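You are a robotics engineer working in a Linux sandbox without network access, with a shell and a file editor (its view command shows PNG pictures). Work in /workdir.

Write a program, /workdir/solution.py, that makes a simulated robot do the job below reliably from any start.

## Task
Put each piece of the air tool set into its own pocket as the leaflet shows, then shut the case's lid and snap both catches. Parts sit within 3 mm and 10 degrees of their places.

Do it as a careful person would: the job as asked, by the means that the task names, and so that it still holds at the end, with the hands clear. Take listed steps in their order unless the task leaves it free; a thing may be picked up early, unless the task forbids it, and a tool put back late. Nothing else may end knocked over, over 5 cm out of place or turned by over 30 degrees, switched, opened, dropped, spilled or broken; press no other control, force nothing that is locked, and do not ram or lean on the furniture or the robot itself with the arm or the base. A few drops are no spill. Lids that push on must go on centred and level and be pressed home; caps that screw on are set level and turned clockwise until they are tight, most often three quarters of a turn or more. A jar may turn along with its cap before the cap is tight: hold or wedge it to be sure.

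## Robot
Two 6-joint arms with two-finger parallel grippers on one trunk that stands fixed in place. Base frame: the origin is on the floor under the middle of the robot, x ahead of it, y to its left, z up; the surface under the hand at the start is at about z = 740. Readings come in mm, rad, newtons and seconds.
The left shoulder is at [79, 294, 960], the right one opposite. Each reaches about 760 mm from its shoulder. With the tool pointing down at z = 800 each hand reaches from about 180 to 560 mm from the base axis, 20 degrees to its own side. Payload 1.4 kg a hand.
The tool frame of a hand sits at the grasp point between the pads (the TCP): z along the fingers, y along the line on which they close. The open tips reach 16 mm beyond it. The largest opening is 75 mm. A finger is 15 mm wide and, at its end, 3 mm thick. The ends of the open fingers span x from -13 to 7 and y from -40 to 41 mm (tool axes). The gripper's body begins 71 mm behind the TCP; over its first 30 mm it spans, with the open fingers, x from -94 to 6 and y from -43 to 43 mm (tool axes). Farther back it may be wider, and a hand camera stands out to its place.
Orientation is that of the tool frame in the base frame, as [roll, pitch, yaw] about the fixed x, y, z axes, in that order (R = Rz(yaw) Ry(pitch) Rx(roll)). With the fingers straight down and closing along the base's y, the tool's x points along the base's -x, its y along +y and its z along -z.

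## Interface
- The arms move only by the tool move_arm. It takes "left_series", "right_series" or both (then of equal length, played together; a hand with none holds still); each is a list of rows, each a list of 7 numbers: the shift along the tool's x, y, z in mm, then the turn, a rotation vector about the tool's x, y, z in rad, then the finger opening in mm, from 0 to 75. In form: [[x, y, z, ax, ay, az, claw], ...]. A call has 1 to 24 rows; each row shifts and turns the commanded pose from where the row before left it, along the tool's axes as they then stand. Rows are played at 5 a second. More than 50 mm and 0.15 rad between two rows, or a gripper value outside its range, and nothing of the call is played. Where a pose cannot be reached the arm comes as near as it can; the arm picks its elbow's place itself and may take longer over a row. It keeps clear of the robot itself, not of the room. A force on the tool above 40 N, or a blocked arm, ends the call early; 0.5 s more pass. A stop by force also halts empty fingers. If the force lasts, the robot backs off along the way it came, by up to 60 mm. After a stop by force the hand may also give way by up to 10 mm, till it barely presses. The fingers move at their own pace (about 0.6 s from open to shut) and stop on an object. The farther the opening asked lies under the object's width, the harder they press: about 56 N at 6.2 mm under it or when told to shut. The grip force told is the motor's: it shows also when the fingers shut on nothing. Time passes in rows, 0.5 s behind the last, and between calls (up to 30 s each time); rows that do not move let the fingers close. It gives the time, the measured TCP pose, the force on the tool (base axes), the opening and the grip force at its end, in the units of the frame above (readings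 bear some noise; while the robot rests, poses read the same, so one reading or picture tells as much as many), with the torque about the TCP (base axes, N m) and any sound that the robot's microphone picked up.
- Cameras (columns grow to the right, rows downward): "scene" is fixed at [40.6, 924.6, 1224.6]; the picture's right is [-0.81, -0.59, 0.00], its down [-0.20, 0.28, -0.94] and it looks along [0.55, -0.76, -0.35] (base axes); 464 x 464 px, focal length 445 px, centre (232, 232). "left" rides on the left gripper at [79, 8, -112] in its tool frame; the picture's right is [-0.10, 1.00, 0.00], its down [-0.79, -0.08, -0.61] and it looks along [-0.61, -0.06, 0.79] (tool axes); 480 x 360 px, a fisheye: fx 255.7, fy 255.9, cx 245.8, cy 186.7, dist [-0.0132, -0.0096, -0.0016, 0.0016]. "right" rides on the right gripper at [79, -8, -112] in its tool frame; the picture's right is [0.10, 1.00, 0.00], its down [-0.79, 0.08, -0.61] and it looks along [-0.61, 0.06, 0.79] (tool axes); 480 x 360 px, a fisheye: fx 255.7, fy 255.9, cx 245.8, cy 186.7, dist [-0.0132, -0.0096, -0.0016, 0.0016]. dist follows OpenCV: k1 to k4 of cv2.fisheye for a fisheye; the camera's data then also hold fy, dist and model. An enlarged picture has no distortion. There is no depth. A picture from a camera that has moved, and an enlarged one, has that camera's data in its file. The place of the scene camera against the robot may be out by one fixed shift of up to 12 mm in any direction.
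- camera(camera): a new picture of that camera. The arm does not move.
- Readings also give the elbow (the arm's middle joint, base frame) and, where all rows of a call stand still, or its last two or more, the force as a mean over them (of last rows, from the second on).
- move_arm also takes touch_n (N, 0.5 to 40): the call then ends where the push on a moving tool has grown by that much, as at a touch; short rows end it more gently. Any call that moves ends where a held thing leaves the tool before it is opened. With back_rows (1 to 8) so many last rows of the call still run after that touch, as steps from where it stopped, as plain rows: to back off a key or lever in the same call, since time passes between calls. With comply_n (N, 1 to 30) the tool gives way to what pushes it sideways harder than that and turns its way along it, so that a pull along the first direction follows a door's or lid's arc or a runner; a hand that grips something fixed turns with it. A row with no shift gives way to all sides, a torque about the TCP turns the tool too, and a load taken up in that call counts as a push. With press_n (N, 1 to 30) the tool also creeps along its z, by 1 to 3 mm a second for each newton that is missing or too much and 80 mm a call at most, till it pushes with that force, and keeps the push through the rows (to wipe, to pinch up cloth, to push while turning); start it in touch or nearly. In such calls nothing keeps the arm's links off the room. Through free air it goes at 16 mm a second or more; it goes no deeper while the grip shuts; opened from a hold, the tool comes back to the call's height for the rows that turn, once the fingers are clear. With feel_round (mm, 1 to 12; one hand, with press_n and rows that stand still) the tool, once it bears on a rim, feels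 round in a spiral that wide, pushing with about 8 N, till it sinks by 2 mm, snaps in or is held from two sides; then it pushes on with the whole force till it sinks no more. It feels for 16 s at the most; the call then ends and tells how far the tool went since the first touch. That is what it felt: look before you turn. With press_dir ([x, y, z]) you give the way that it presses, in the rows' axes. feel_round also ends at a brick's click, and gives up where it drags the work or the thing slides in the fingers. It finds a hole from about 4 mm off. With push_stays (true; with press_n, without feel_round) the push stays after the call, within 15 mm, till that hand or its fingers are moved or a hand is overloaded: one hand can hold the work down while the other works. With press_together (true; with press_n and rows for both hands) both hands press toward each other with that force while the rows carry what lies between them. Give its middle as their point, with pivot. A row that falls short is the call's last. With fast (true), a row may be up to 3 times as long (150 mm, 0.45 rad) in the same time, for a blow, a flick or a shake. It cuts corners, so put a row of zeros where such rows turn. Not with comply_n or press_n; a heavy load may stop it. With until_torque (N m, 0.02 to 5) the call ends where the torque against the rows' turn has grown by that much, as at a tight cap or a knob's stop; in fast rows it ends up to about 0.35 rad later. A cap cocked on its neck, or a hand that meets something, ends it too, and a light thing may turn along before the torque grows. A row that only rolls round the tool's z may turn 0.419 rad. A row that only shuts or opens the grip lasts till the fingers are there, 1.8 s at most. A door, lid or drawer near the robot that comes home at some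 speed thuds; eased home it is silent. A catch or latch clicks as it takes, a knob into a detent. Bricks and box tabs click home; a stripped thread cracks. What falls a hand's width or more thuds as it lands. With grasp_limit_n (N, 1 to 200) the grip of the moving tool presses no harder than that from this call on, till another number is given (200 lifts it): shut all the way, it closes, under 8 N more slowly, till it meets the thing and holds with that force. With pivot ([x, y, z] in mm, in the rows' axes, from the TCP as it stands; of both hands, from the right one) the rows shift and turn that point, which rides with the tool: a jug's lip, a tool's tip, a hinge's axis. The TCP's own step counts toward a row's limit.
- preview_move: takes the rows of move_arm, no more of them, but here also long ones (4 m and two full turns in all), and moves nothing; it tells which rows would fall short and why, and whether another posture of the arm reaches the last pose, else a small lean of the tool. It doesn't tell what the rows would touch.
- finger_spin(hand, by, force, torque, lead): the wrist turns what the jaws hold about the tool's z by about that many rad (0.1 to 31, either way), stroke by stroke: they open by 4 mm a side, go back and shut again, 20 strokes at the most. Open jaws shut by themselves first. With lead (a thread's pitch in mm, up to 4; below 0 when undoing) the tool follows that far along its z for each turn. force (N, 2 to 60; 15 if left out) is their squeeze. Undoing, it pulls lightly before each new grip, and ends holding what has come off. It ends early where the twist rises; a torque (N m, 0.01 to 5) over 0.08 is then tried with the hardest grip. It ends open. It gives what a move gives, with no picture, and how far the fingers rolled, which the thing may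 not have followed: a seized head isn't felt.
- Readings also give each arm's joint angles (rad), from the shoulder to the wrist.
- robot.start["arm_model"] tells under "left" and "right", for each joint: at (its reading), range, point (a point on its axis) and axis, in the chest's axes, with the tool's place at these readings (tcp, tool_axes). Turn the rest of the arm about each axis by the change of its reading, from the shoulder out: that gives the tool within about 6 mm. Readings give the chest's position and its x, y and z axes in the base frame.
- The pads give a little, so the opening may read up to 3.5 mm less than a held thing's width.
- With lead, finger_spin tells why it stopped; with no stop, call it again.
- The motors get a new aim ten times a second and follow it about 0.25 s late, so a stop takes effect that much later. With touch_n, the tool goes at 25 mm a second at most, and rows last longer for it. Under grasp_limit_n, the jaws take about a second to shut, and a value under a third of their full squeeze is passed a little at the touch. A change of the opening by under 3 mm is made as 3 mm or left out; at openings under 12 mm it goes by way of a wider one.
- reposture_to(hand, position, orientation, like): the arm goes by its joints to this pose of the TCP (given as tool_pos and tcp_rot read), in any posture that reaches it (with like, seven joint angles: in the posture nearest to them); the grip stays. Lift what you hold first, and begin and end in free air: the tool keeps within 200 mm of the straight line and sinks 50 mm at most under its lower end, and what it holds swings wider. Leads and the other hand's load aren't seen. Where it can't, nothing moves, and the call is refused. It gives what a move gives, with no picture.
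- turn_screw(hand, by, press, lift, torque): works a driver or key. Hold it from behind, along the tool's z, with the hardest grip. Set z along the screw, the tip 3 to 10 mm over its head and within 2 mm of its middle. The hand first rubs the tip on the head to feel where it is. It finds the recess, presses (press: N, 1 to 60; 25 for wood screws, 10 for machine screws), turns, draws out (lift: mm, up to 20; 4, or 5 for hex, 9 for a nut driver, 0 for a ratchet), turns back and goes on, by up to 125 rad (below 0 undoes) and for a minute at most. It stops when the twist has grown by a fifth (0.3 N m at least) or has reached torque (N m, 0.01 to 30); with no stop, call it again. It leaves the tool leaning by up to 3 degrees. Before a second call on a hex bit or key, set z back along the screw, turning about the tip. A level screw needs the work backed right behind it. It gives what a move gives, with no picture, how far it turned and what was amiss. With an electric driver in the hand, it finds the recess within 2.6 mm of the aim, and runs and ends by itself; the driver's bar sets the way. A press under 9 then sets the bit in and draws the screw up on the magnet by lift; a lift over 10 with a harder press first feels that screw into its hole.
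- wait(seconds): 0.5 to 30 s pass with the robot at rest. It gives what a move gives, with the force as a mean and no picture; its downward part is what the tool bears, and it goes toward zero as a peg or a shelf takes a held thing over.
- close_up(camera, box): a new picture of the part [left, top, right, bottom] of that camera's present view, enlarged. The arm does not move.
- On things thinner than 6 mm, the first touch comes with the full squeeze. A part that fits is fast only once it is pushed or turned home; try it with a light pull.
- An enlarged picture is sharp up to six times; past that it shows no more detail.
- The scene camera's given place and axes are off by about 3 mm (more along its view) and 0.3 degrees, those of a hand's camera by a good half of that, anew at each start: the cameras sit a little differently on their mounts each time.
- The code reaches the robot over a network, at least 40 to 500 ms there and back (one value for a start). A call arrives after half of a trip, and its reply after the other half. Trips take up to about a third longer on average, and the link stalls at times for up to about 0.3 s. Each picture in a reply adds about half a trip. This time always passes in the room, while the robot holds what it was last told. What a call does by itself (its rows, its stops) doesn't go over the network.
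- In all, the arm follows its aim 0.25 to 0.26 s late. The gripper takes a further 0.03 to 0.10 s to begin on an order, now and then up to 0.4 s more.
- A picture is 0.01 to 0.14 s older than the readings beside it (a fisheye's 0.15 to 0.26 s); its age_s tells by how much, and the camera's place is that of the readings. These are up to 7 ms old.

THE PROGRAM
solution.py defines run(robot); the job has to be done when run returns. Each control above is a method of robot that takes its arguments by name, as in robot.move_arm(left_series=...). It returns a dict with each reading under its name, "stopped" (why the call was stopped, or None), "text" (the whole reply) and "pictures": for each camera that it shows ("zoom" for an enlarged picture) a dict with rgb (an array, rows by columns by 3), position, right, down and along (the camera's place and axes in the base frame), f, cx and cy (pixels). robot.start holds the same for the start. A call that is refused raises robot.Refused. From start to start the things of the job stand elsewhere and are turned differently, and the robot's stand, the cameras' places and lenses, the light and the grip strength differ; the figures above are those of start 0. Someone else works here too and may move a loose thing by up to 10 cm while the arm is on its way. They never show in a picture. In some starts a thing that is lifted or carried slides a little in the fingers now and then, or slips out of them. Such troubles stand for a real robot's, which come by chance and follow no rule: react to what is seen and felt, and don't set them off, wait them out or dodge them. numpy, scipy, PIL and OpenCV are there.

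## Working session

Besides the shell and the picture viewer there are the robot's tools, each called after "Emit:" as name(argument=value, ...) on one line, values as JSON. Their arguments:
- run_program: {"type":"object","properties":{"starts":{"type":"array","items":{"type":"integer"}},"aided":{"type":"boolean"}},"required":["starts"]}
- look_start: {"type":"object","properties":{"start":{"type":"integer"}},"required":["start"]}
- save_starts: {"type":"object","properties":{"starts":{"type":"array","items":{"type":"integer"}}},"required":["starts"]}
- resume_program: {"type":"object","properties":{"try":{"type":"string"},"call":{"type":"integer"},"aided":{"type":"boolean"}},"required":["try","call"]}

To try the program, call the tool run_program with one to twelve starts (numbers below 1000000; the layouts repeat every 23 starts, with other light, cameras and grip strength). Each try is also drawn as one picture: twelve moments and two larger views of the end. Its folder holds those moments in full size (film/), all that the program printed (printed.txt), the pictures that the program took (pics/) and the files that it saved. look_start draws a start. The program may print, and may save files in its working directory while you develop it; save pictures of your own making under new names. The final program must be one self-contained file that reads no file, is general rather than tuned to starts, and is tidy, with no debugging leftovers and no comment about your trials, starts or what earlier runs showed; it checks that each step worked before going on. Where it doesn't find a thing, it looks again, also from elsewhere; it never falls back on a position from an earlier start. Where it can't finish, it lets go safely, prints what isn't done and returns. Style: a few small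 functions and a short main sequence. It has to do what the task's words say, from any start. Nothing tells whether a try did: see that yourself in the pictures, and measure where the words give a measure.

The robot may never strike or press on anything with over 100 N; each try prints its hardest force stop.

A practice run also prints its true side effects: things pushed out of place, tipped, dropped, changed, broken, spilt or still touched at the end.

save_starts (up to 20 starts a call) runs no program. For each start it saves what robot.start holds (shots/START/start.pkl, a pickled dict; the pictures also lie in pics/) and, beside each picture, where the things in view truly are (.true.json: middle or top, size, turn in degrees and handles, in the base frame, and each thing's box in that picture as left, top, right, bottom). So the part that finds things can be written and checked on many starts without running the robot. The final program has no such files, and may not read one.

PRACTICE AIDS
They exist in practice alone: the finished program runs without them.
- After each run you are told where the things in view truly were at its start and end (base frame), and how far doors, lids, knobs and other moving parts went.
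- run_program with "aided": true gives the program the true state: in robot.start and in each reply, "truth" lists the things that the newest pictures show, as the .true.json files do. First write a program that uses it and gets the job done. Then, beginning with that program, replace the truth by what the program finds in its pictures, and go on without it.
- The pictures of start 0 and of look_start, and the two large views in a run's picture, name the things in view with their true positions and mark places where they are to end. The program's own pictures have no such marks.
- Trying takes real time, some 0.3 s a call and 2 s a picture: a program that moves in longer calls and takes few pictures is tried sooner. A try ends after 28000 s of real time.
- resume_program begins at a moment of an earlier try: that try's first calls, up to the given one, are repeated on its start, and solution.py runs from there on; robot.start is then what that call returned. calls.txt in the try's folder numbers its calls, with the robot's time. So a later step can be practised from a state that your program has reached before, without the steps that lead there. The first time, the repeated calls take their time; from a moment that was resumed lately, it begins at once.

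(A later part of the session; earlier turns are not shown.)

```bash
cd /workdir && cat src/c_vision.py src/d_arm.py
```

```text
# ---------------------------------------------------------------- pictures

SPANS = 3, 2, 1.2, 0.8, 0.5     # how far a fit looks for edges, round by round


class View:
    """A picture, the true pose of its camera and the things known to stand in the way, as (shape, pose)."""

    def __init__(self, picture, camera, screens=()):
        self.picture, self.screens = picture, list(screens)
        self.camera, self.eye = camera, camera[:3, 3]
        self.rgb = cv2.GaussianBlur(picture['rgb'].astype(np.float32), (0, 0), 0.7)
        self.size, self.wood = np.array(self.rgb.shape[1::-1]), table_colour(self.rgb)

    def project(self, points):
        """Pixel indices of points; those behind the camera fall far outside."""
        lens = self.picture
        local = apply(inv(self.camera), points)
        flat = local[..., :2] / np.maximum(local[..., 2:], 1e-3)
        if 'dist' in lens:
            angle = np.arctan2(norm(local[..., :2], axis=-1), local[..., 2])[..., None]
            flat = unit(local[..., :2]) * angle * np.polyval([*lens['dist'][::-1], 1], angle ** 2)
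        return flat * (lens['f'], lens.get('fy', lens['f'])) + (lens['cx'] - 0.5, lens['cy'] - 0.5)

    def shows(self, points, margin=0):
        """Which of the points lie in the picture with nothing known before them."""
        pixels, rays = self.project(points), unit(points - self.eye)
        shown = ((pixels > margin) & (pixels < self.size - 1 - margin)).all(-1)
        for shape, T in self.screens:
            offset = apply(T, shape.middle) - self.eye
            near = shown & ((rays @ offset) ** 2 > offset @ offset - shape.radius ** 2)
            if near.any():
                shown[near] = shape.cast(apply(inv(T), self.eye), apply(inv(T), points[near]))[1] > 0.99
        return shown

    def flatten(self, frame, reach, scale):
        """The picture laid on a frame's xy plane, rows along x, and where it is valid."""
        xs, ys = (np.arange(-int(r * scale), int(r * scale) + 1) / scale for r in reach)
        points = apply(frame, np.stack(np.broadcast_arrays(xs[:, None], ys, 0), -1))
        pixels = np.clip(self.project(points), -9, 9999).astype(np.float32)
        spacing = norm(np.diff(pixels[len(xs) // 2, len(ys) // 2:][:2], axis=0))
        smooth = cv2.GaussianBlur(self.rgb, (0, 0), spacing * 0.35) if spacing > 1.8 else self.rgb
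        image = cv2.remap(smooth, pixels, None, cv2.INTER_LINEAR, borderMode=cv2.BORDER_REPLICATE)
        seen = self.shows(points[::3, ::3].reshape(-1, 3)).reshape(points[::3, ::3].shape[:2])
        seen = seen.repeat(3, 0).repeat(3, 1)[:len(xs), :len(ys)].astype(np.uint8)
        return image, cv2.erode(seen, np.ones((5, 5))) > 0

    def unveiled(self):
        """The view with haze evened out, so that parts show through the lid."""
        view = View(self.picture, self.camera, self.screens)
        small = cv2.resize(self.picture['rgb'], None, fx=0.25, fy=0.25, interpolation=cv2.INTER_AREA)
        ground = cv2.resize(cv2.medianBlur(small, 21), self.size.tolist()).astype(np.float32) + 1
        view.rgb = np.clip(self.wood * (1 + 1.8 * (self.rgb / ground - 1)), 0, 255).astype(np.float32)
        return view

    def bare(self, case):
        """The view with the foam and its pockets tinted like the table, so that what lies on them stands out."""
        view, labels = View(self.picture, self.camera, self.screens), np.zeros(self.rgb.shape[:2], np.uint8)
        for index, outline in enumerate(FOAM_OUTLINES):
            corners = np.clip(self.project(apply(case, prism(outline, 0, 0))), -4000, 4000)
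            cv2.fillPoly(labels, [np.round(corners * 8).astype(np.int32)], 2 if index else 1, shift=3)
        colours = [np.median(self.rgb[labels == i], 0) if i and i in labels else self.wood for i in range(3)]
        view.rgb = (self.wood + 8) * (self.rgb + 8) / (cv2.GaussianBlur(np.float32(colours)[labels], (0, 0), 1.2) + 8)
        view.rgb = np.float32(np.maximum(view.rgb - 8, 0))
        return view

    def edge_offsets(self, pixels, normals, span, white):
        """How far along each normal the best edge lies, in pixels, and how distinct it is.

        With white, only a rise to the foam's brightness counts as an edge.
        """
        steps = np.arange(-int(2 * span) - 4, int(2 * span) + 5) / 2
        spots = (pixels[:, None] + steps[:, None] * normals[:, None]).transpose(2, 0, 1)[::-1]
        line = np.stack([map_coordinates(self.rgb[..., c], spots, order=1, mode='nearest') for c in range(3)], -1)
        change, steps = line[:, 4:] - line[:, :-4], steps[2:-2]
        if white:
            level = np.percentile(line.min(2), 90)
            strength = change[..., 1] / (0.2 * level) * ramp(line[:, 4:].min(2) / level, 0.4, 0.6)
        else:
            strength = norm(change, axis=2) / (0.12 * norm(line[:, 2:-2], axis=2) + 6)
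        peaks = (strength[:, 1:-1] >= strength[:, 2:]) & (strength[:, 1:-1] >= strength[:, :-2])
        merit = peaks * np.tanh(strength[:, 1:-1] / 2) * np.exp(-0.7 * (steps[1:-1] / span) ** 2)
        rows, best = np.arange(len(pixels)), merit.argmax(1) + 1
        before, peak, after = (strength[rows, best + i] for i in (-1, 0, 1))
        offsets = steps[best] + np.clip(0.25 * (before - after) / np.minimum(before - 2 * peak + after, -1e-6), -1, 1)
        return offsets, ramp(peak, 0.3, 1) * (merit.max(1) > 0)


def fit(view, shape, guess, slack, spans=(2.5, 1.5, 1, 0.7, 0.5), yaw=0):
    """Refine the pose of a shape (None for the foam) on its edges; gives the pose and the share of edges met.

    slack is how far the guess may be off, in mm and degrees: along and about its own axes, turned by yaw.
    """
    centre = pose(shape.middle if shape else (0, 0, 0)) @ turned(Z, yaw)
    slack = np.r_[slack[:3], np.radians(slack[3:])]
    moved = lambda x: guess @ centre @ pose(x[:3] * slack[:3], x[3:] * slack[3:]) @ inv(centre)
    x, met = np.zeros(6), 0.0
    for span in spans:
        T = moved(x)
        points, tangents, normals = shape.edges(apply(inv(T), view.eye)) if shape else FOAM_EDGES
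        shown = view.shows(apply(T, points + normals), 4) & view.shows(apply(T, points - normals), 4)
        if shown.sum() < 25:
            return T, 0.0
        points, tangents, normals = points[shown], tangents[shown], normals[shown]
        pixels, ahead, beside = (view.project(apply(T, points + way * 0.1)) for way in (0, tangents, normals))
        across = unit(ahead - pixels)[:, ::-1] * (1, -1)
        across *= np.sign(np.sum(across * (beside - pixels), 1))[:, None]
        scale = np.median(norm(beside - pixels, axis=1)) * 10
        offsets, weights = view.edge_offsets(pixels, across, max(span * scale, 1.5), white=not shape)
        miss = lambda x: (np.sum((view.project(apply(moved(x), points)) - pixels) * across, 1) - offsets) / scale
        slopes = np.array([(miss(x + 0.01 * axis) - miss(x)) / 0.01 for axis in np.eye(6)]).T
        for _ in range(4):
            errors = miss(x)
            trust = slopes.T * weights / (1 + (3 * errors / span) ** 2) * 1500 / len(points)
            x = x - np.linalg.solve(trust @ slopes + np.eye(6), trust @ errors + x)
        met = np.mean(weights * (abs(miss(x)) < 0.3 + 0.6 / scale))
    return moved(x), met


def spot_case(view, guess, reach, yaws, sizes):
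    """Rough pose of the case, from the best match of the foam's pattern round the guess."""
    scale = 0.4
    image, seen = view.flatten(guess, np.add(reach, (150, 200)), scale)
    light = image.min(2)
    white = np.where(light > 0.8 * np.percentile(light[seen], 100 - 2.2e5 / light.size), 1, -1).astype(np.float32) * seen
    matches = []
    for yaw, size in itertools.product(yaws, sizes):
        stamp = np.zeros((121, 161), np.float32)
        layers = [(FOAM_OUTLINES[0] * 1.15, -1), (FOAM_OUTLINES[0], 1)] + [(o, -1) for o in FOAM_OUTLINES[1:]]
        for outline, value in layers:
            corners = (outline @ turned(Z, yaw)[:2, :2].T * size * scale)[:, ::-1] + (80, 60)
            cv2.fillPoly(stamp, [np.round(corners * 8).astype(np.int32)], value, shift=3)
        _, score, _, (col, row) = cv2.minMaxLoc(cv2.matchTemplate(white, stamp / size, cv2.TM_CCORR))
        matches.append((score, yaw, size, *(np.array([row + 60.5, col + 80.5]) - np.array(white.shape) / 2) / scale))
    _, yaw, size, x, y = max(matches)
    T = guess @ pose((x, y, 0)) @ turned(Z, yaw)
    T[:3, 3] = view.eye + (T[:3, 3] - view.eye) / size
    return T


def fit_case(view, guess, spans=(3, 2, 1, 0.7, 0.5)):
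    return fit(view, None, guess, (20, 20, 20, 6, 6, 6), spans)


def foam_brightness(view, case):
    """How bright the foam shows against the table; a shut lid dims it."""
    points = apply(case, FOAM_EDGES[0] + 2 * FOAM_EDGES[2])
    cols, rows = view.project(points[view.shows(points)]).astype(int).T
    return np.percentile(view.rgb[rows, cols, 1], 65) / view.wood[1]


# ---------------------------------------------------------------- telling the parts from the table

STAMP = 105     # side of a template, in pixels


def table_colour(rgb):
    pixels = rgb[::4, ::4].reshape(-1, 3) + 1
    warm, red = np.log(pixels[:, 0] / pixels[:, 2]), np.log(pixels[:, 0] / pixels[:, 1])
    wooden = (warm > 0.15) & (warm < 0.8) & (red < 0.35) & (pixels[:, 0] > 70)
    return np.median(pixels[wooden] if wooden.sum() > 200 else pixels, 0)


def colour_maps(image, wood):
    """How black, blue, brassy and grey each pixel is, against the table's colour."""
    level = np.log((image + 8) / (wood + 8))
    warm = level[..., 0] - level[..., 2]
    blue, brass = ramp(-warm, 0.7, 1.1), ramp(warm, 0.2, 0.5)
    black = ramp(-level.mean(2), 0.65, 1) * (1 - blue) * (1 - brass)
    return np.dstack([black, blue, brass, ramp(-warm, 0.12, 0.28) * (1 - blue) * (1 - black)]).astype(np.float32)


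def edge_map(image, full):
    """Edges as vectors at twice their angle, of length 1 from the contrast full on."""
    gx, gy = (cv2.Sobel(image, cv2.CV_32F, *order) / 8 for order in ((1, 0), (0, 1)))
    cosine, sine = (np.einsum('ijk->ij', product) for product in (gx * gx - gy * gy, 2 * gx * gy))
    size = np.hypot(cosine, sine) + 1e-9
    return np.dstack([cosine, sine]) * (ramp(np.sqrt(size), full / 4, full) / size)[..., None]


def picture_maps(view, frame, reach, scale):
    """The four colour maps and the two edge maps of a square on a frame's plane."""
    image, seen = view.flatten(frame, (reach, reach), scale)
    return np.dstack([colour_maps(image, view.wood), edge_map(np.log(image + 15), 0.1)]) * seen[..., None]


def stamp(shape, T, eye, scale):
    """Weights that score picture_maps for a posed shape; T and the eye are in the maps' frame."""
    solids = [apply(T, solid) for solid in shape.solids]
    labels = np.full((STAMP, STAMP), 9, np.uint8)
    for i in np.argsort([-norm(solid.mean(0) - eye) for solid in solids]):
        flat = (eye + (solids[i] - eye) * eye[2] / (eye[2] - solids[i][:, 2:]))[:, 1::-1] * scale + STAMP // 2
        label = GREY if shape.colours[i] == CHROME else int(shape.colours[i])
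        cv2.fillConvexPoly(labels, cv2.convexHull(np.round(flat * 8).astype(np.int32)), label, shift=3)
    layers = (labels[..., None] == np.arange(5)).astype(np.float32)
    edges = edge_map(cv2.GaussianBlur(layers, (0, 0), 0.7), 0.3)
    inner, outer = (cv2.dilate(np.float32(labels < 9), np.ones((size, size))) for size in (5, 13))
    rim = (outer - inner)[..., None] / np.sum(outer - inner)
    areas = np.sqrt(np.bincount(labels.ravel())[:4], dtype=np.float32)
    return np.dstack([layers[..., :4] / (areas * areas.sum() + 1) - rim, edges / np.sum(edges ** 2)]) / 2


def matches(view, shape, poses, play):
    """(score, pose) for each of the poses, which share their middle and may shift across the line of sight by play."""
    middle = apply(poses[0], shape.middle)
    frame = pose(middle)
    frame[:3, :3] = np.linalg.svd((middle - view.eye)[None])[2][::-1].T
    reach = shape.radius + 0.6 * play + 8
    scale = (STAMP // 2 + 0.01) / reach
    spectrum = fft.rfft2(picture_maps(view, frame, reach, scale), axes=(0, 1))
    shifts = fft.fftfreq(STAMP) * STAMP / scale
    allowed = np.hypot(shifts[:, None], shifts) <= play
    for T in poses:
        weights = fft.rfft2(stamp(shape, inv(frame) @ T, apply(inv(frame), view.eye), scale), axes=(0, 1))
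        scores = fft.irfft2(np.einsum('ijk,ijk->ij', spectrum, weights.conj()), (STAMP, STAMP))
        row, col = np.unravel_index(np.where(allowed, scores, -1).argmax(), scores.shape)
        yield scores[row, col], pose(frame[:3, :2] @ shifts[[row, col]]) @ T


def match(view, shape, poses, play):
    return max(matches(view, shape, poses, play), key=merit_of)


def swivelled(shape, T, axis, degrees):
    """A pose turned round the shape's middle, about an axis of the base frame."""
    middle = apply(T, shape.middle)
    return pose(middle) @ turned(axis, degrees) @ pose(-middle) @ T


def grounded(shape, T, eye, floor):
    """A pose slid along the line of sight until the shape rests at a height."""
    ray = apply(T, shape.middle) - eye
    return pose(ray * (floor - apply(T, shape.points)[:, 2].min()) / ray[2]) @ T


def track(view, part):
    """The pose of a part that is thought to lie within some mm of where it did, and the share of its edges met."""
    shape, lean = part.kind.shape, 0.3 if part.stands else 4
    slack = (5, 5, 4, lean, lean, 6 if part.kind.period else 0.1)
    guesses = part.pose, match(view, shape, [part.pose], 14)[1]
    return max((fit(view, shape, guess, slack, SPANS) for guess in guesses), key=lambda entry: entry[1])


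def best_heading(view, kind, stance, spot, floor):
    """The best (score, pose) of a kind that rests in a stance on a floor and shows near a spot."""
    T = grounded(kind.shape, pose(spot - apply(stance, kind.shape.middle)) @ stance, view.eye, floor)
    yaws = np.arange(0, 360 if 1 < tilt(stance) < 179 else kind.period or 1, kind.yaw_step)
    score, T = match(view, kind.shape, [swivelled(kind.shape, T, Z, yaw) for yaw in yaws], 0.5 * kind.radius + 6)
    return score, grounded(kind.shape, T, view.eye, floor)


def likely_spots(view, centre, reach, kinds):
    """The (kind, spot) in a level square where black, blue, brass and edges lie together in enough amounts."""
    maps = picture_maps(view, pose(centre), reach, 1)
    amounts = cv2.blur(np.dstack([maps[..., :3], norm(maps[..., 4:], axis=2)]), (3, 3))[::3, ::3]
    for kind in kinds:
        sigma, needs = 0.65 * kind.radius, np.r_[kind.areas, 30 * kind.radius]
        near = (cv2.GaussianBlur(amounts, (0, 0), sigma / 3) * 2 * np.pi * sigma ** 2 / (needs + 1))[..., needs > 60]
        merit = np.prod(near / (near + 0.6), 2)
        peaks = merit == cv2.dilate(merit, np.ones((int(sigma / 3) * 2 + 1,) * 2))
        for row, col in np.argwhere(peaks & (near.min(2) > 0.07)):
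            yield kind, centre + (3 * row - reach, 3 * col - reach, 0)


def candidates(view, centre, reach, kinds):
    """Where in a square of the table the kinds may lie the right way up, as (score, kind, pose, view)."""
    for kind, spot in likely_spots(view, np.array([*centre[:2], TABLE]), reach, kinds):
        score, T = best_heading(view, kind, pose(), spot, TABLE)
        if score > 0.25:
            yaws = np.linspace(-0.5, 0.5, 5) * kind.yaw_step if kind.period else [0]
            score, T = match(view, kind.shape, [swivelled(kind.shape, T, Z, yaw) for yaw in yaws], 8)
            yield score, kind, grounded(kind.shape, T, view.eye, TABLE), view


def overlap(a, b):
    """Whether two parts seem to lie in the same place."""
    return (a.kind.shape.apart(apply(inv(a.pose), [b.middle])) < 10
            or b.kind.shape.apart(apply(inv(b.pose), [a.middle])) < 10 or norm(a.middle - b.middle) < 25)


def identify(found, parts, counts):
    """The further parts that best explain the candidates, with no more of a kind in all than counts allows."""
    ranked, known = [], list(parts)
    for score, kind, T, view in found:
        if score > 0.3:
            seen, met = fit(view, kind.shape, T, (5, 5, 2, 0.3, 0.3, 10 if kind.period else 0.3))
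            if met > 0.45 and score + met > 1.05:
                rank = (score + met) * (kind.areas.sum() + 100) ** 0.12
                ranked.append((rank, Part(kind, raised(seen, T[2, 3] - seen[2, 3]))))
    for _, part in sorted(ranked, key=merit_of, reverse=True):
        if sum(p.kind is part.kind for p in known) < counts[part.kind] and not any(overlap(part, p) for p in known):
            known.append(part)
    return known[len(parts):]


def recognise(looks, counts, known=()):
    """The known parts and the others in looks, each a (view, centre, reach). A find is blanked out to show more."""
    parts = list(known)
    while looks:
        kinds = [kind for kind in KINDS if sum(part.kind is kind for part in parts) < counts[kind]]
        new = identify([found for look in looks for found in candidates(*look, kinds)], parts, counts)
        looks = [look for look in looks if kinds and any(norm(part.middle - look[1]) < 1.4 * look[2] for part in new)]
        for view, _, _ in looks:
            view.screens += [(part.kind.shape, part.pose) for part in new]
        parts += new
    return parts


def agreed(views, shape, poses, play):
    """The best (score, pose) in all views together, moved to where their lines of sight to it meet."""
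    found = max(zip(*(matches(view, shape, poses, play) for view in views)), key=lambda row: sum(map(merit_of, row)))
    middles = [apply(T, shape.middle) for _, T in found]
    rays = [unit(middle - view.eye) for view, middle in zip(views, middles)]
    trusts = [1.001 * np.eye(3) - np.outer(ray, ray) for ray in rays]
    meeting = np.linalg.solve(sum(trusts), sum(trust @ middle for trust, middle in zip(trusts, middles)))
    return np.mean([score for score, _ in found]), pose(meeting - middles[0]) @ found[0][1]


def settle(views, kind, T):
    """Turn and shift a pose any way until it suits the views best. Gives (merit, pose)."""
    shape, mets = kind.shape, []
    score, T = agreed(views, shape, [T], 22)
    for step in (20, 20, 10, 10):
        turns = [swivelled(shape, T, axis, angle) for axis in (X, Y, Z) for angle in (-step, step)]
        score, T = agreed(views, shape, [T] + turns, 8)
    for view in views:
        seen, met = fit(view, shape, T, (3, 3, 3, 5, 5, 5), SPANS)
        T, mets = pose(apply(T, shape.middle) - apply(seen, shape.middle)) @ seen, mets + [met]
    roll = np.degrees(np.arctan2(T[2, 0], T[2, 2])) if kind.rolls else 0
    return score + np.mean(mets), swivelled(shape, T, T[:3, 1], roll)


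def fallen_poses(views, kind, spots, tries):
    """How a part may lie in any posture near the spots, each a (point, floor), as (merit, pose), the best first.

    Of the rough matches, no more than tries in one place are followed up.
    """
    found, chosen = [], []
    for view, (spot, floor) in itertools.product(views, spots):
        leanings = [turned(X, angle) for angle in (30, 60, 120) if floor > TABLE and kind.period <= 60]
        found += [best_heading(view, kind, stance, spot, floor) for stance in kind.stances + leanings]
    for score, T in sorted(found, key=merit_of, reverse=True):
        part = Part(kind, T)
        if score > 0.15 and sum(norm(part.middle - other.middle) < 25 for other in chosen) < tries:
            chosen.append(part)
    return sorted((settle(views, kind, part.pose) for part in chosen[:16]), key=merit_of, reverse=True)


def shows_seated(view, part, case):
    """The share of a packed part's edges that show where they belong."""
    view = View(view.picture, view.camera, view.screens + [(TRAY, case)])
    slack = (1, 1, 0.005, 0.01, 0.01, 1 if part.kind.period else 0.01)
    seen, met = fit(view, part.kind.shape, part.pose, slack, (2, 1.2, 0.8, 0.5))
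    return met if distance(seen, part.pose) < 3 else 0.0

# ---------------------------------------------------------------- arms

JOINT_RANGE = np.array([(-2.5, 2.9), (-1.45, 1.97), (0.42, 2.95), (-1.45, 1.45), (0.15, 3.0), (-1.98, 1.98)])
SAG = np.radians([0, 0.7, 0.5, 6, -4, 0])                       # bend of each joint per unit of gravity_load
BACKLASH = np.radians([0.155, 0.05, 0.02, 0.03, 0.05, 0.05])    # half the play between a motor and its link
DRAG = np.radians([0.36, 0.6, 0.45, 0.32, 0.26, 0.3])           # how far a moving link trails its command
LEVER = np.array([450, 450, 350, 240, 170, 70])                 # mm that a joint moves the load per radian
WRIST = np.array([-44, 0, -166.3])                              # where the last two axes meet, in the tool frame


def gravity_load(q):
    forearm = q[1] + q[2] - np.pi / 2
    wrist = 0.153 * math.cos(forearm + q[3])
    elbow = wrist + 0.456 * math.cos(forearm) + 0.112 * math.sin(forearm)
    return np.array([0, elbow + 0.828 * math.sin(q[1]), elbow, wrist, -0.078 * math.cos(q[4]), 0])


def camera_pose(picture):
    axes = np.c_[picture['right'], picture['down'], picture['along']]
    return pose(picture['position'], Rotation.from_matrix(axes).as_rotvec())


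class Arm:
    """One arm with its gripper and camera. Joint angles q are true ones; only the motors' are read and commanded."""

    def __init__(self, robot, side):
        self.robot, self.side, self.sign = robot, side, 1 if side == 'left' else -1
        self.base = np.array([60, 300 * self.sign, 960.0])
        self.lens = robot.start['pictures'][side]
        self.given_mount = inv(self.read_pose(robot.start)) @ camera_pose(self.lens)
        self.errors = np.zeros(12)      # of the joints' zeros and of the camera's mount
        self.motors = self.inverse(self.read_pose(robot.start))
        self.command = self.motors.copy()
        self.play = np.zeros(6)
        self.gap, self.opening = robot.start[side + '_finger_gap'], 75.0
        self.load = None                # the part in the jaws
        self.grip = None                # its pose in the tool frame
        self.grasp = None               # how it was taken
        self.sinks = 1.0                # how much too deep the fingers tend to go down on a part
        self.clicked = False            # whether the last move made a catch click

    def call(self, control, **arguments):
        try:
            return getattr(self.robot, control)(**arguments)
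        except self.robot.Refused as refusal:
            raise Trouble(f'the robot refused a call: {refusal}') from refusal

    def read_pose(self, reply):
        return pose(reply[self.side + '_tool_pos'],
                    Rotation.from_euler('xyz', reply[self.side + '_tcp_rot']).as_rotvec())

    def frames(self, q):
        """Frames of the elbow, the wrist and the tool."""
        shoulder = pose(self.base, Z * -self.sign * q[0]) @ pose(X * 20, Y * q[1])
        elbow = shoulder @ pose(Z * 264, Y * (q[2] - np.pi / 2))
        wrist = elbow @ pose((245, 0, 60), Y * (q[3] - np.pi / 2))
        flange = wrist @ pose(Z * -74, X * self.sign * (q[4] - np.pi / 2)) @ pose(turn=Z * self.sign * q[5])
        return elbow, wrist, flange @ turned(Y, 180) @ pose(-WRIST)

    def forward(self, q):
        return self.frames(q)[2]

    def inverse(self, T):
        """The joint angles of a tool pose, whatever their ranges; the arm is stretched where it falls short."""
        x, y, z = (apply(T, WRIST) - self.base).tolist()
        azimuth = math.atan2(y, x)
        R = (pose(turn=(0, 0, -azimuth)) @ T).tolist()
        pitch, roll, spin = math.atan2(-R[0][2], -R[2][2]), math.asin(R[1][2]), math.atan2(-R[1][0], R[1][1])
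        out, up = math.hypot(x, y) - 20 + 74 * math.sin(pitch), z + 74 * math.cos(pitch)
        upper, lower = 264, math.hypot(245, 60)
        bend = math.acos(min(max((out ** 2 + up ** 2 - upper ** 2 - lower ** 2) / (2 * upper * lower), -1), 1))
        shoulder = math.atan2(out, up) - math.atan2(lower * math.sin(bend), upper + lower * math.cos(bend))
        elbow = bend + math.atan2(60, 245)
        return np.array([-self.sign * azimuth, shoulder, elbow, pitch + math.pi - shoulder - elbow,
                         math.pi / 2 + self.sign * roll, self.sign * spin])

    def motors_for(self, q):
        return q - self.errors[:6] - SAG * gravity_load(q)

    def room(self, q):
        """The least angle that any joint has left before its stop or the arm's full stretch."""
        motors = self.motors_for(q)
        return min(*(motors - JOINT_RANGE[:, 0]), *(JOINT_RANGE[:, 1] - motors), q[2] - JOINT_RANGE[2, 0])

    @property
    def bent(self):
        """The joint angles but for the errors of their zeros."""
        return self.motors + self.play + SAG * gravity_load(self.motors + self.errors[:6])

    @property
    def q(self):
        return self.bent + self.errors[:6]

    @property
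    def tool(self):
        return self.forward(self.q)

    @property
    def mount(self):
        return self.given_mount @ pose(self.errors[6:9], self.errors[9:])

    def run(self, commands, still=0, **options):
        """Play commanded motor angles, one a row. Gives why the move stopped early, or None."""
        rows = []
        for a, b in itertools.pairwise(map(self.forward, (self.command, *commands))):
            count = int(max(norm(twist(inv(a) @ b).reshape(2, 3), axis=1) / (48, 0.14))) + 1
            rows += [twist(inv(blend(a, b, i / count)) @ blend(a, b, (i + 1) / count)) for i in range(count)]
        stretched = still and commands and commands[-1][2] < 0.72        # there the elbow is slow to come to rest
        rows += [np.zeros(6)] * (still + 5 if stretched else still)
        self.clicked = False
        for first in range(0, len(rows), 24):
            series = [[*map(float, row), float(self.opening)] for row in rows[first:first + 24]]
            reply = self.call('move_arm', **{self.side + '_series': series}, **options)
            stopped = reply['stopped'] or ('out of reach' in reply['text'] and 'a pose is out of reach')
            self.clicked |= 'click' in str(reply.get('heard'))
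            if stopped:
                break
        before, self.motors = self.motors, self.inverse(self.read_pose(reply))
        self.gap = reply[self.side + '_finger_gap']
        self.play = np.clip(self.play - (self.motors - before), -BACKLASH, BACKLASH)
        self.command = self.motors.copy() if stopped else [self.command, *commands][-1]
        if self.load and (self.gap < self.grasp.width - 7 or 'left the tool' in str(stopped)):
            part, self.load = self.load, None
            part.pose = self.tool @ self.grip
            raise Trouble(f'the {part.kind.name} slipped out of the jaws')
        return stopped

    def follow(self, path, pace=35, **options):
        """Go through joint angles with a gentle start and end, in rows of at most pace mm that lead the friction."""
        path = [self.q, *path]
        fine = np.vstack([np.linspace(a, b, 8, endpoint=False) for a, b in zip(path, path[1:])] + path[-1:])
        steps = np.array([twist(inv(a) @ b) for a, b in itertools.pairwise(map(self.forward, fine))])
        run = np.r_[0, np.cumsum(np.maximum(norm(steps[:, :3], axis=1), norm(steps[:, 3:], axis=1) * 320) / pace)]
        rows = np.arange(int(run[-1]) + 3)
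        marks = np.cumsum(np.minimum(np.minimum(rows, rows[::-1]) + 1, 3))
        commands, last, lead = [], path[0], self.command - self.motors_for(path[0])
        for q in np.array([np.interp(marks * run[-1] / marks[-1], run, joint) for joint in fine.T]).T:
            last, lead = q, np.clip(lead + 3 * (q - last), -DRAG, DRAG)
            commands.append(self.motors_for(q) + lead)
        return self.run(commands, **options)

    def line(self, T, pace=15, **options):
        """Move the tool straight to a pose."""
        n = int(distance(self.tool, T) / 15) + 1
        return self.follow([self.inverse(blend(self.tool, T, (i + 1) / n)) for i in range(n)], pace, **options)

    def lower(self, T, **options):
        """Come down slowly onto a pose; where the readings then show a miss, rise and aim off by it."""
        aim = T
        for _ in range(3):
            stopped = self.follow([self.inverse(raised(aim, 10)), self.inverse(aim)], 2.2, still=1, **options)
            if stopped or distance(self.tool, T) < 2:
                break
            aim = pose(0.8 * (T - self.tool)[:3, 3]) @ aim
        return stopped

    def nudge(self, shift):
        """Shift the command rather than the aim, so that small steps add up until the friction gives."""
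        return self.run([self.command + self.inverse(pose(shift) @ self.tool) - self.q], still=2)

    def jaws(self, opening, **options):
        self.opening = float(np.clip(opening, 0, 75))
        return self.run([], still=3, **options)

    def screens(self):
        """The gripper and its load, as things that block the camera's view."""
        solids = PALM[:1] + [finger for solid in FINGER for finger in both_fingers(solid, self.gap)]
        screens = [(Shape(*((BLACK, solid) for solid in solids)), self.tool)]
        return screens + ([(self.load.kind.shape, self.tool @ self.grip)] if self.load else [])

    def look(self, point=None, radius=0):
        """A picture: of the whole view, or enlarged round a point."""
        camera = self.tool @ self.mount
        if point is None:
            return View(self.call('camera', camera=self.side)['pictures'][self.side], camera, self.screens())
        whole = View(self.lens, camera)
        half = np.clip(self.lens['f'] * np.arctan2(radius, norm(point - whole.eye)), 30, 150)
        middle = np.clip(whole.project(point), half, whole.size - half)
        box = [int(v) for v in np.r_[middle - half, middle + half]]
        return View(self.call('close_up', camera=self.side, box=box)['pictures']['zoom'], camera, self.screens())
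```

```bash
cd /workdir && cat src/e_plan.py src/f_find.py
```

```text
# ---------------------------------------------------------------- the workplace, and ways through it

@dataclass
class Site:
    """What is known of the workplace."""
    arms: list
    case: np.ndarray = None
    home: np.ndarray = None     # where the case stood at first
    lid: float = LID_OPEN
    holder: Arm = None      # the arm that holds the lid
    loose: list = field(default_factory=list)
    packed: list = field(default_factory=list)
    handled: list = field(default_factory=list)     # their last poses tell where to look for a missing one
    standing: list = field(default_factory=list)    # spots where the table is known to bear

    def other(self, arm):
        return self.arms[arm is self.arms[0]]

    def free_arms(self):
        return [arm for arm in self.arms if arm is not self.holder]

    def nearest_arm(self, point):
        return min(self.free_arms(), key=lambda arm: norm(arm.base - point))

    def counts(self):
        """How many of each kind are still to lie about."""
        taken = [part.kind for part in self.packed + [arm.load for arm in self.arms] if part]
        return {kind: len(kind.seats) - taken.count(kind) for kind in KINDS}

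    def missing(self, kind):
        return self.counts()[kind] - sum(part.kind is kind for part in self.loose)

    def free_seats(self, kind):
        taken = [part.seat for part in self.packed if part.kind is kind]
        return [seat for seat in kind.seats if all(distance(seat, other) > 9 for other in taken)]

    def floor(self, point):
        """The height of the table or the foam below a point."""
        x, y, _ = apply(inv(self.case), point)
        return self.case[2, 3] if -90 < x < 100 and abs(y) < 146 else TABLE

    def move_case(self, case):
        self.case = case
        for part in self.packed:
            part.pose = case @ part.seat

    def tab_pose(self, angle):
        """The tool pose that pinches the ends of the lid's tab, so that it can pivot between the pads."""
        shut = np.interp(self.case[0, 3], (410, 490), (-20, -50))       # steeper where the robot's body is near
        pitch = np.interp(angle, (0, 15, 70, LID_OPEN), (shut, shut - 8, -70, -78))
        return hand(apply(self.case @ lid_frame(angle), TAB), heading(self.case), pitch) @ pose((1, 0, -11))

    def boxes(self, arm, skip=()):
        """What the arm has to keep off, as (inverse pose, middle, half size). skip may hold parts, 'table' and 'idle arm'."""
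        near = arm.inverse(hand((320, 100 * arm.sign, 790), 0, -35))
        body = arm.forward(near) @ inv(arm.forward(arm.motors_for(near)))    # the robot guards it by its readings
        lid, other = self.case @ lid_frame(self.lid), self.other(arm)
        boxes = [(body, (-200, -400, 0), (166, 400, 850)), (body, (-200, -400, 0), (30, 400, 1100)),
                 (body, (-200, 225, 0), (125, 375, 1020)), (body, (-200, -375, 0), (125, -225, 1020)),
                 (self.case, (-87, -142, -FOAM_HEIGHT), (96, 142, 0)),
                 (lid, LID.low, LID.high), (lid, (-199, -26, 11), (-177, 26, 19))]
        boxes += [(self.case @ catch, *box) for catch in CATCHES
                  for box in (((-33, -16, 0), (0, 16, 24)), ((-6, -21, -9), (6, 21, 6)))]
        if 'table' not in skip:
            boxes += [(pose(), (-999, -999, 0), (1999, 999, TABLE))]
        if 'idle arm' not in skip or other is self.holder:
            elbow, wrist, tool = other.frames(other.inverse(self.tab_pose(self.lid)) if other is self.holder else other.q)
            boxes += [(elbow, (-60, -50, -50), (290, 50, 105)), (wrist, (-50, -45, -115), (100, 45, 45)),
                      (tool, (-100, -55, -200), (105, 55, -60)), (tool, (-60, -50, -60), (8, 50, 16))]
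        for part in self.loose + self.packed:
            if part not in skip:
                boxes += [(part.pose, *box) for box in part.kind.boxes]
        frames, lows, highs = map(np.array, zip(*boxes))
        return inv(frames), (lows + highs) / 2, (highs - lows) / 2


def gap_to(boxes, points, radii=0):
    """The least distance from balls to boxes; below zero where they overlap."""
    frames, middles, halves = boxes
    centre = (points.min(0) + points.max(0)) / 2
    rough = np.max(abs(frames[:, :3, :3] @ centre + frames[:, :3, 3] - middles) - halves, 1)
    least, reach = 99.0, np.max(norm(points - centre, axis=1) + radii)
    for i in np.argsort(rough):
        if rough[i] - reach < least:
            out = abs(apply(frames[i], points) - middles[i]) - halves[i]
            least = min(least, np.min(norm(np.maximum(out, 0), axis=1) + np.minimum(out.max(1), 0) - radii))
    return least


def clearance(arm, q, boxes, gap, load=None):
    """Room round the arm and its load (points in the tool frame), with more asked for the bulky links."""
    elbow, wrist, tool = arm.frames(q)
    forearm = apply(elbow, [(x, 0, 60) for x in range(40, 250, 40)])
    room = min(gap_to(boxes, apply(tool, np.vstack(both_fingers(FINGER_SKIN, gap)))), gap_to(boxes, forearm, 48),
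               gap_to(boxes, apply(tool, PALM_SKIN), 3), gap_to(boxes, apply(wrist, WRIST_SKIN), 6))
    return room if load is None else min(room, gap_to(boxes, apply(tool, load)))


def stride(a, b):
    return norm((a - b) * LEVER)


def sidestep(arm, q, toward, chance):
    """Random joint angles near a posture, mostly above it and nearer to the shoulder and to another posture."""
    T, size = arm.forward(q), chance.uniform(15, 110)
    shift = size * (0.8 * Z + 0.3 * unit(arm.base - T[:3, 3]) + chance.normal(0, 0.45, 3))
    q = arm.inverse(pose(shift) @ T @ pose(turn=chance.normal(0, size / 1500, 3)))
    return np.clip(q + (toward - q) * chance.uniform() ** 4 / 2, JOINT_RANGE[:, 0] + 0.1, JOINT_RANGE[:, 1] - 0.1)


def route(site, arm, goal, margin):
    """A free way to joint angles, or None. The room kept grows from what each end has up to the margin."""
    boxes, chance = site.boxes(arm), np.random.default_rng(0)
    load = apply(arm.grip, arm.load.kind.skin) if arm.load else None
    room = lambda q: clearance(arm, q, boxes, max(arm.gap, arm.opening), load)
    ends = [(q, room(q) - 1) for q in (arm.q, goal)]
    safe = lambda q: room(q) >= min(margin, *(spare + margin / 250 * stride(q, end) for end, spare in ends))
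    free = lambda a, b: all(map(safe, chance.permutation(np.linspace(a, b, int(stride(a, b) / margin) + 3))))
    trees, way = ([[arm.q]], [[goal]]), [arm.q, goal]
    for count in range(0 if free(*way) else 500):
        tree, other = trees[count % 2], trees[1 - count % 2]
        branch = tree[int(len(tree) * chance.uniform() ** 0.7)]
        q = sidestep(arm, branch[-1], other[0][0], chance)
        if free(branch[-1], q):
            tree.append(branch + [q])
            nearest = sorted(other, key=lambda twig: stride(twig[-1], q) + chance.uniform(0, 200))[0]
            if free(q, nearest[-1]):
                way = (tree[-1] + nearest[::-1])[::-1 if count % 2 else 1]
                break
        way = None
    for skip in (3, 2, 1, 1) if way else ():
        for i in range(len(way) - skip - 2, -1, -1):
            if i + skip + 1 < len(way) and free(way[i], way[i + skip + 1]):
                del way[i + 1:i + skip + 1]
    return way and way[1:]


def check(stopped):
    if stopped:
        raise Trouble(f'an arm was stopped: {stopped}')


def park_pose(arm):
    return hand((190, 500 * arm.sign, 1000), 50 * arm.sign, -12)


def park(site, arm):
    if arm is not site.holder and distance(arm.tool, park_pose(arm)) > 60:
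        travel(site, arm, park_pose(arm), park_other=False)


def travel(site, arm, T, park_other=True):
    """Take the tool to a pose through free air, with the other arm out of the way."""
    if park_other:
        park(site, site.other(arm))
    for margin, pace in ((25, 35), (10, 15)):
        path = route(site, arm, arm.inverse(T), margin)
        if path:
            check(arm.follow(path, pace, still=1))
            arm.command = arm.command + 0.25 * (arm.q - path[-1])       # the command is never read, only inferred
            return
    raise Trouble(f'no free way for the {arm.side} arm')


def viewpoint(arm, point, yaw, pitch, range_):
    """A tool pose from which the camera sees a point at that range, clear of the fingers."""
    T = hand((0, 0, 0), yaw, pitch)
    return pose(point - apply(T, arm.mount[:3, 3] + range_ * unit(np.array([-0.3, 0, 1])))) @ T


def can_stand(site, arm, T, margin):
    q = arm.inverse(T)
    return arm.room(q) > 0.06 and clearance(arm, q, site.boxes(arm, ['idle arm']), 75) > margin


def stand(site, arm, point, yaw, pitch, range_):
    """A viewpoint as near to the one asked for as the arm can take."""
    straight = azimuth(arm, point)
    yaws = *np.linspace(yaw, straight, 4), *(straight + turn for turn in (25, -25, 50, -50))
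    for margin, yaw, lean, more in itertools.product((30, 12), yaws, (0, 8, 16, 30), (0, 60, 120)):
        T = viewpoint(arm, point, yaw, pitch - lean, range_ + more)
        if can_stand(site, arm, T, margin):
            return T
    raise Trouble(f'the {arm.side} hand finds no place to look from')


def azimuth(arm, point):
    return np.degrees(np.arctan2(point[1] - arm.base[1], point[0] - arm.base[0]))


# ---------------------------------------------------------------- finding the case and calibrating on it

def search_case(site):
    """Look for the case from where the hands are, then from other places."""
    for spot in (None, (450, 0), (450, 200), (450, -200)):
        for arm in site.arms:
            if spot:
                arm.follow([arm.inverse(hand((300, spot[1] / 2 + 220 * arm.sign, 1040), -25 * arm.sign, -15))])
            view = arm.look()
            rough = spot_case(view, pose((480, 0, TABLE + FOAM_HEIGHT)), (220, 280), range(-24, 25, 4),
                              (0.88, 0.94, 1, 1.06, 1.12))
            case, met = fit_case(view, rough, (12, 8, 5, 3, 2, 1.5, 1))
            if met > 0.7:
                return levelled(case)
    raise Trouble('the case was not found')


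def relocate_case(site, arm):
    """Look at the case from above and note where it now stands and whether its lid is open."""
    for turn, pitch, range_ in ((0, -10, 360), (30, -20, 420), (-20, 0, 320)):
        middle = site.case[:3, 3]
        travel(site, arm, stand(site, arm, middle, azimuth(arm, middle) + turn * arm.sign, pitch, range_))
        for radius, reach in ((165, 15), (300, 130)):
            view = arm.look(middle, radius)
            rough = spot_case(view, site.case, (reach, reach), range(-reach // 12 * 3, reach // 4 + 3, 3), [1])
            view.screens += [(part.kind.shape, rough @ part.seat) for part in site.packed]
            case, met = fit_case(view, rough, (6, 4, 2, 1, 0.7))
            lid = LID_OPEN if met > 0.35 and foam_brightness(view, case) > 1.05 else 0
            if met > (0.65 if lid else 0.35):
                site.lid = lid
                return site.move_case(levelled(case))
    raise Trouble('the case was not found again')


def levelled(case):
    return pose((*case[:2, 3], TABLE + FOAM_HEIGHT)) @ turned(Z, heading(case))


def solve_errors(site, sightings):
    """Fit both arms' errors and the case's place to sightings: (arm, its bent angles, its camera in the case).

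    Gives the sightings that agree with the fit.
    """
    spread = np.tile(np.r_[np.radians([2] * 6), 1.2, 1.2, 3, np.radians([0.25] * 3)], 2)
    first = site.case

    def misses(x):
        site.arms[0].errors, site.arms[1].errors = (x[:24] * spread).reshape(2, 12)
        site.case = first @ pose((x[24], x[25], 0), Z * x[26] / 100)
        steps = [twist(inv(arm.forward(bent + arm.errors[:6])) @ site.case @ camera @ inv(arm.mount))
                 for arm, bent, camera in sightings]
        return np.r_[np.ravel(np.array(steps) * (2, 2, 2, 450, 450, 450)), x[:24], x[24:] / 30]

    start = np.r_[np.ravel([arm.errors for arm in site.arms]) / spread, 0, 0, 0]
    left = misses(least_squares(misses, start, loss='soft_l1', f_scale=2, max_nfev=15).x)
    return [sighting for sighting, miss in zip(sightings, left[:-27].reshape(-1, 6)) if norm(miss) < 15]


def calibrate(site):
    """Find the case, and learn from views of it in many postures where the hands and cameras truly are."""
    site.case, sightings = search_case(site), []
    for arm in site.arms:
        seen = len(sightings)
        for turn, pitch, range_, aside in ((0, -10, 360, 0), (50, -15, 300, 40), (75, 5, 260, -40), (15, -40, 330, -70),
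                                           (0, 10, 230, 80), (-45, 0, 250, -50), (-70, -15, 300, 60),
                                           (-20, -35, 250, 0), (25, -15, 210, -60), (0, -25, 440, 0)):
            middle = apply(site.case, (-20, aside * arm.sign, 0))
            stands = (viewpoint(arm, middle, azimuth(arm, middle) + turn * arm.sign * share, pitch - lean, range_)
                      for share in (1, 0.7, 0.4) for lean in (0, 15, 30))
            T = next((T for T in stands if can_stand(site, arm, T, 45)), None)
            if T is None:
                continue
            travel(site, arm, T)
            view = arm.look(site.case[:3, 3], 165)
            rough = spot_case(view, site.case, (50, 50), (-6, -3, 0, 3, 6), (0.94, 1, 1.06))
            case, met = fit_case(view, rough, (8, 5, 3, 2, 1, 0.7))
            if met > 0.7:
                sightings.append((arm, arm.bent, inv(case) @ view.camera))
                solve_errors(site, sightings)
        if len(sightings) - seen < 4:
            raise Trouble(f'the {arm.side} hand could not be calibrated')
    solve_errors(site, solve_errors(site, sightings))
    site.home = site.case


# ---------------------------------------------------------------- finding the parts

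def look_at_table(site, arm, point, radius):
    view = arm.look(np.asarray(point, float), radius)
    view.screens.append((TRAY, site.case))
    return view


def look_at_part(site, arm, part, border):
    radius = part.kind.radius + border
    return look_at_table(site, arm, part.middle, radius) if part.stands else arm.look(part.middle, radius)


def note_parts(site, parts):
    """Enter newly seen parts in place of the older entries that they supersede."""
    older = [old for old in site.loose if not any(overlap(old, new) for new in parts)]
    for kind, count in site.counts().items():
        seen = [part for part in parts if part.kind is kind]
        others = sorted((part for part in older if part.kind is kind),
                        key=lambda old: -min([norm(old.middle - new.middle) for new in seen], default=0))
        older = [part for part in older if part not in others[max(count - len(seen), 0):]]
    site.loose = older + parts
    site.standing += [part.middle[:2] for part in parts]


def take_in(site, looks):
    """Note the parts in looks, also those that only show through the open lid."""
    parts, behind = recognise(looks, site.counts()), apply(site.case, (190, 0, -14))
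    veiled = [(view.unveiled(), behind, 150) for view, centre, reach in looks if norm(centre - behind) < reach + 150]
    note_parts(site, recognise(veiled, site.counts(), parts))


def table_looks(site, arm, aside):
    """Pictures of an arm's side of the table; aside shifts the places looked from."""
    for x, pitch, range_ in ((300, 0, 390), (505, -15, 400), (710, -30, 430)):
        travel(site, arm, stand(site, arm, np.array([x, (330 + aside) * arm.sign, TABLE]), 0, pitch, range_))
        for y in (110, 330, 550):
            centre = np.array([x, y * arm.sign, TABLE + 10])
            yield look_at_table(site, arm, centre, 160), centre, 165


def survey(site, aside=0):
    take_in(site, [look for arm in site.arms for look in table_looks(site, arm, aside)])


def look_behind(site, arm):
    """Note the parts behind the case, while the lid is down."""
    looks = []
    for y in (90, -90):
        centre = apply(site.case, (200, y, -14))
        travel(site, arm, stand(site, arm, centre, azimuth(arm, centre), -25, 300))
        looks.append((look_at_table(site, arm, centre, 130), centre, 135))
        looks[-1][0].screens.append((LID, site.case @ lid_frame(site.lid)))
    note_parts(site, recognise(looks, site.counts()))


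def look_again(site, arm, part):
    """A close look at a loose part and its neighbours. Gives whether it still lies about where it did."""
    kind, radius = part.kind, part.kind.radius + 45
    view = look_at_part(site, arm, part, 45)
    T, met = track(view, part)
    seen = recognise([(view, part.middle, radius)], site.counts()) if part.stands else []
    there = [other for other in seen if overlap(other, part)]
    if there and there[0].kind is kind:
        turn = heading(inv(there[0].pose) @ part.pose)
        T = there[0].pose @ turned(Z, round(turn / kind.period) * kind.period if kind.period else turn)
    elif there or met < (0.6 if part.stands else 0.4):
        site.loose.remove(part)
        if part.stands:
            take_in(site, [(look_at_table(site, arm, part.middle, 170), part.middle, 170)])
        return False
    part.pose = raised(T, part.middle[2] - apply(T, kind.shape.middle)[2])
    note_parts(site, [part] + [other for other in seen if other not in there])
    return True


# ---------------------------------------------------------------- finding a part that has fallen or sits badly

def look_among(site, arm, point, radius):
    """A picture with the known parts blanked out. On the case, the foam's pattern corrects the camera's pose."""
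    view = arm.look(point, radius)
    view.screens += [(part.kind.shape, part.pose) for part in site.loose + site.packed]
    if site.floor(point) > TABLE:
        case, met = fit_case(view, site.case, (5, 3, 2, 1, 0.7, 0.5))
        if met > 0.55 and distance(case, site.case) < 12:
            return View(view.picture, site.case @ inv(case) @ view.camera, view.screens)
    return view


def lay_down(part):
    """Let a part's pose rest on the table, squared up where little is missing."""
    shape, excess = part.kind.shape, tilt(part.pose) - part.lean
    T = swivelled(shape, part.pose, unit(np.cross(part.pose[:3, 2], Z)), excess if abs(excess) < 14 else 0)
    part.pose = raised(T, TABLE - apply(T, shape.points)[:, 2].min())


def judge(site, views, kind, spot):
    """Note the part of a kind that views show near a spot, in its pocket or anyhow. Gives whether there is one."""
    for seat in site.free_seats(kind):
        part = Part(kind, site.case @ seat, seat)
        if norm(part.middle - spot) < 30 and np.mean([shows_seated(view, part, site.case) for view in views]) > 0.63:
            site.packed.append(part)
            return True
    spots = [(point, site.floor(point)) for point in (spot, *prism(circle(24, sides=5), 0, 0)[::2] + spot)]
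    for merit, T in fallen_poses([view.bare(site.case) for view in views], kind, spots, 8):
        part = Part(kind, T)
        if site.floor(part.middle) == TABLE and apply(T, kind.shape.points)[:, 2].min() < TABLE + 9:
            lay_down(part)
        if merit > 0.97 and not any(norm(part.middle - other.middle) < 12 for other in site.loose + site.packed):
            site.loose.append(part)
            return True
    return False


def inspect(site, kind, spot):
    """Look from three sides for a part near a spot. Gives whether it is there."""
    arm, views = site.nearest_arm(spot), []
    for turn, pitch in ((45, -30), (0, -5), (-45, -30)):
        travel(site, arm, stand(site, arm, spot, azimuth(arm, spot) + turn * arm.sign, pitch, 230))
        views.append(look_among(site, arm, spot, kind.radius + 55))
    return judge(site, views, kind, spot)


def suspects(site, view, kind, centre, reach):
    """The points of a square where a part may lie in any posture, the likeliest first."""
    table = View(view.picture, view.camera, view.screens + [(TRAY, site.case)])
    step = 0.7 * kind.radius + 8
    foam = apply(site.case, block(np.arange(step / 2 - 85, 90, step), np.arange(step / 2 - 142, 142, step), [5]))
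    spots = [(spot, TABLE) for _, spot in likely_spots(table, np.array([*centre[:2], TABLE + 10]), reach, [kind])]
    spots += [(spot, site.case[2, 3] - 2) for spot in foam if max(abs(spot - centre)) < reach]
    points = []
    for merit, T in fallen_poses([view.bare(site.case)], kind, spots, 2):
        middle = apply(T, kind.shape.middle)
        if merit > 0.9 and all(norm(middle - point) > 25 for point in points):
            points.append(middle)
    return points[:3]


def hunt(site, kind, centres):
    """Look round each of the centres for a part in any posture. Gives whether it was found."""
    for centre in centres:
        arm = site.nearest_arm(centre)
        travel(site, arm, stand(site, arm, centre, azimuth(arm, centre), -5, 300))
        view = look_among(site, arm, centre, 140)
        if any(inspect(site, kind, spot) for spot in suspects(site, view, kind, centre, 130)):
            return True
    return False


def confirm(site, arm, part):
    """Check from where the hand is that a packed part sits in its pocket; if in doubt, it counts as missing."""
    site.packed.remove(part)
    seated = shows_seated(look_among(site, arm, part.middle, part.kind.radius + 50), part, site.case) > 0.6
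    (site.packed if seated else site.handled).append(part)


def review(site):
    """Check every packed part once more."""
    for arm in site.arms:
        centre = apply(site.case, (0, 70 * arm.sign, 0))
        travel(site, arm, stand(site, arm, centre, azimuth(arm, centre), -20, 240))
        for part in [part for part in site.packed if part.seat[1, 3] * arm.sign > 0]:
            confirm(site, arm, part)
```

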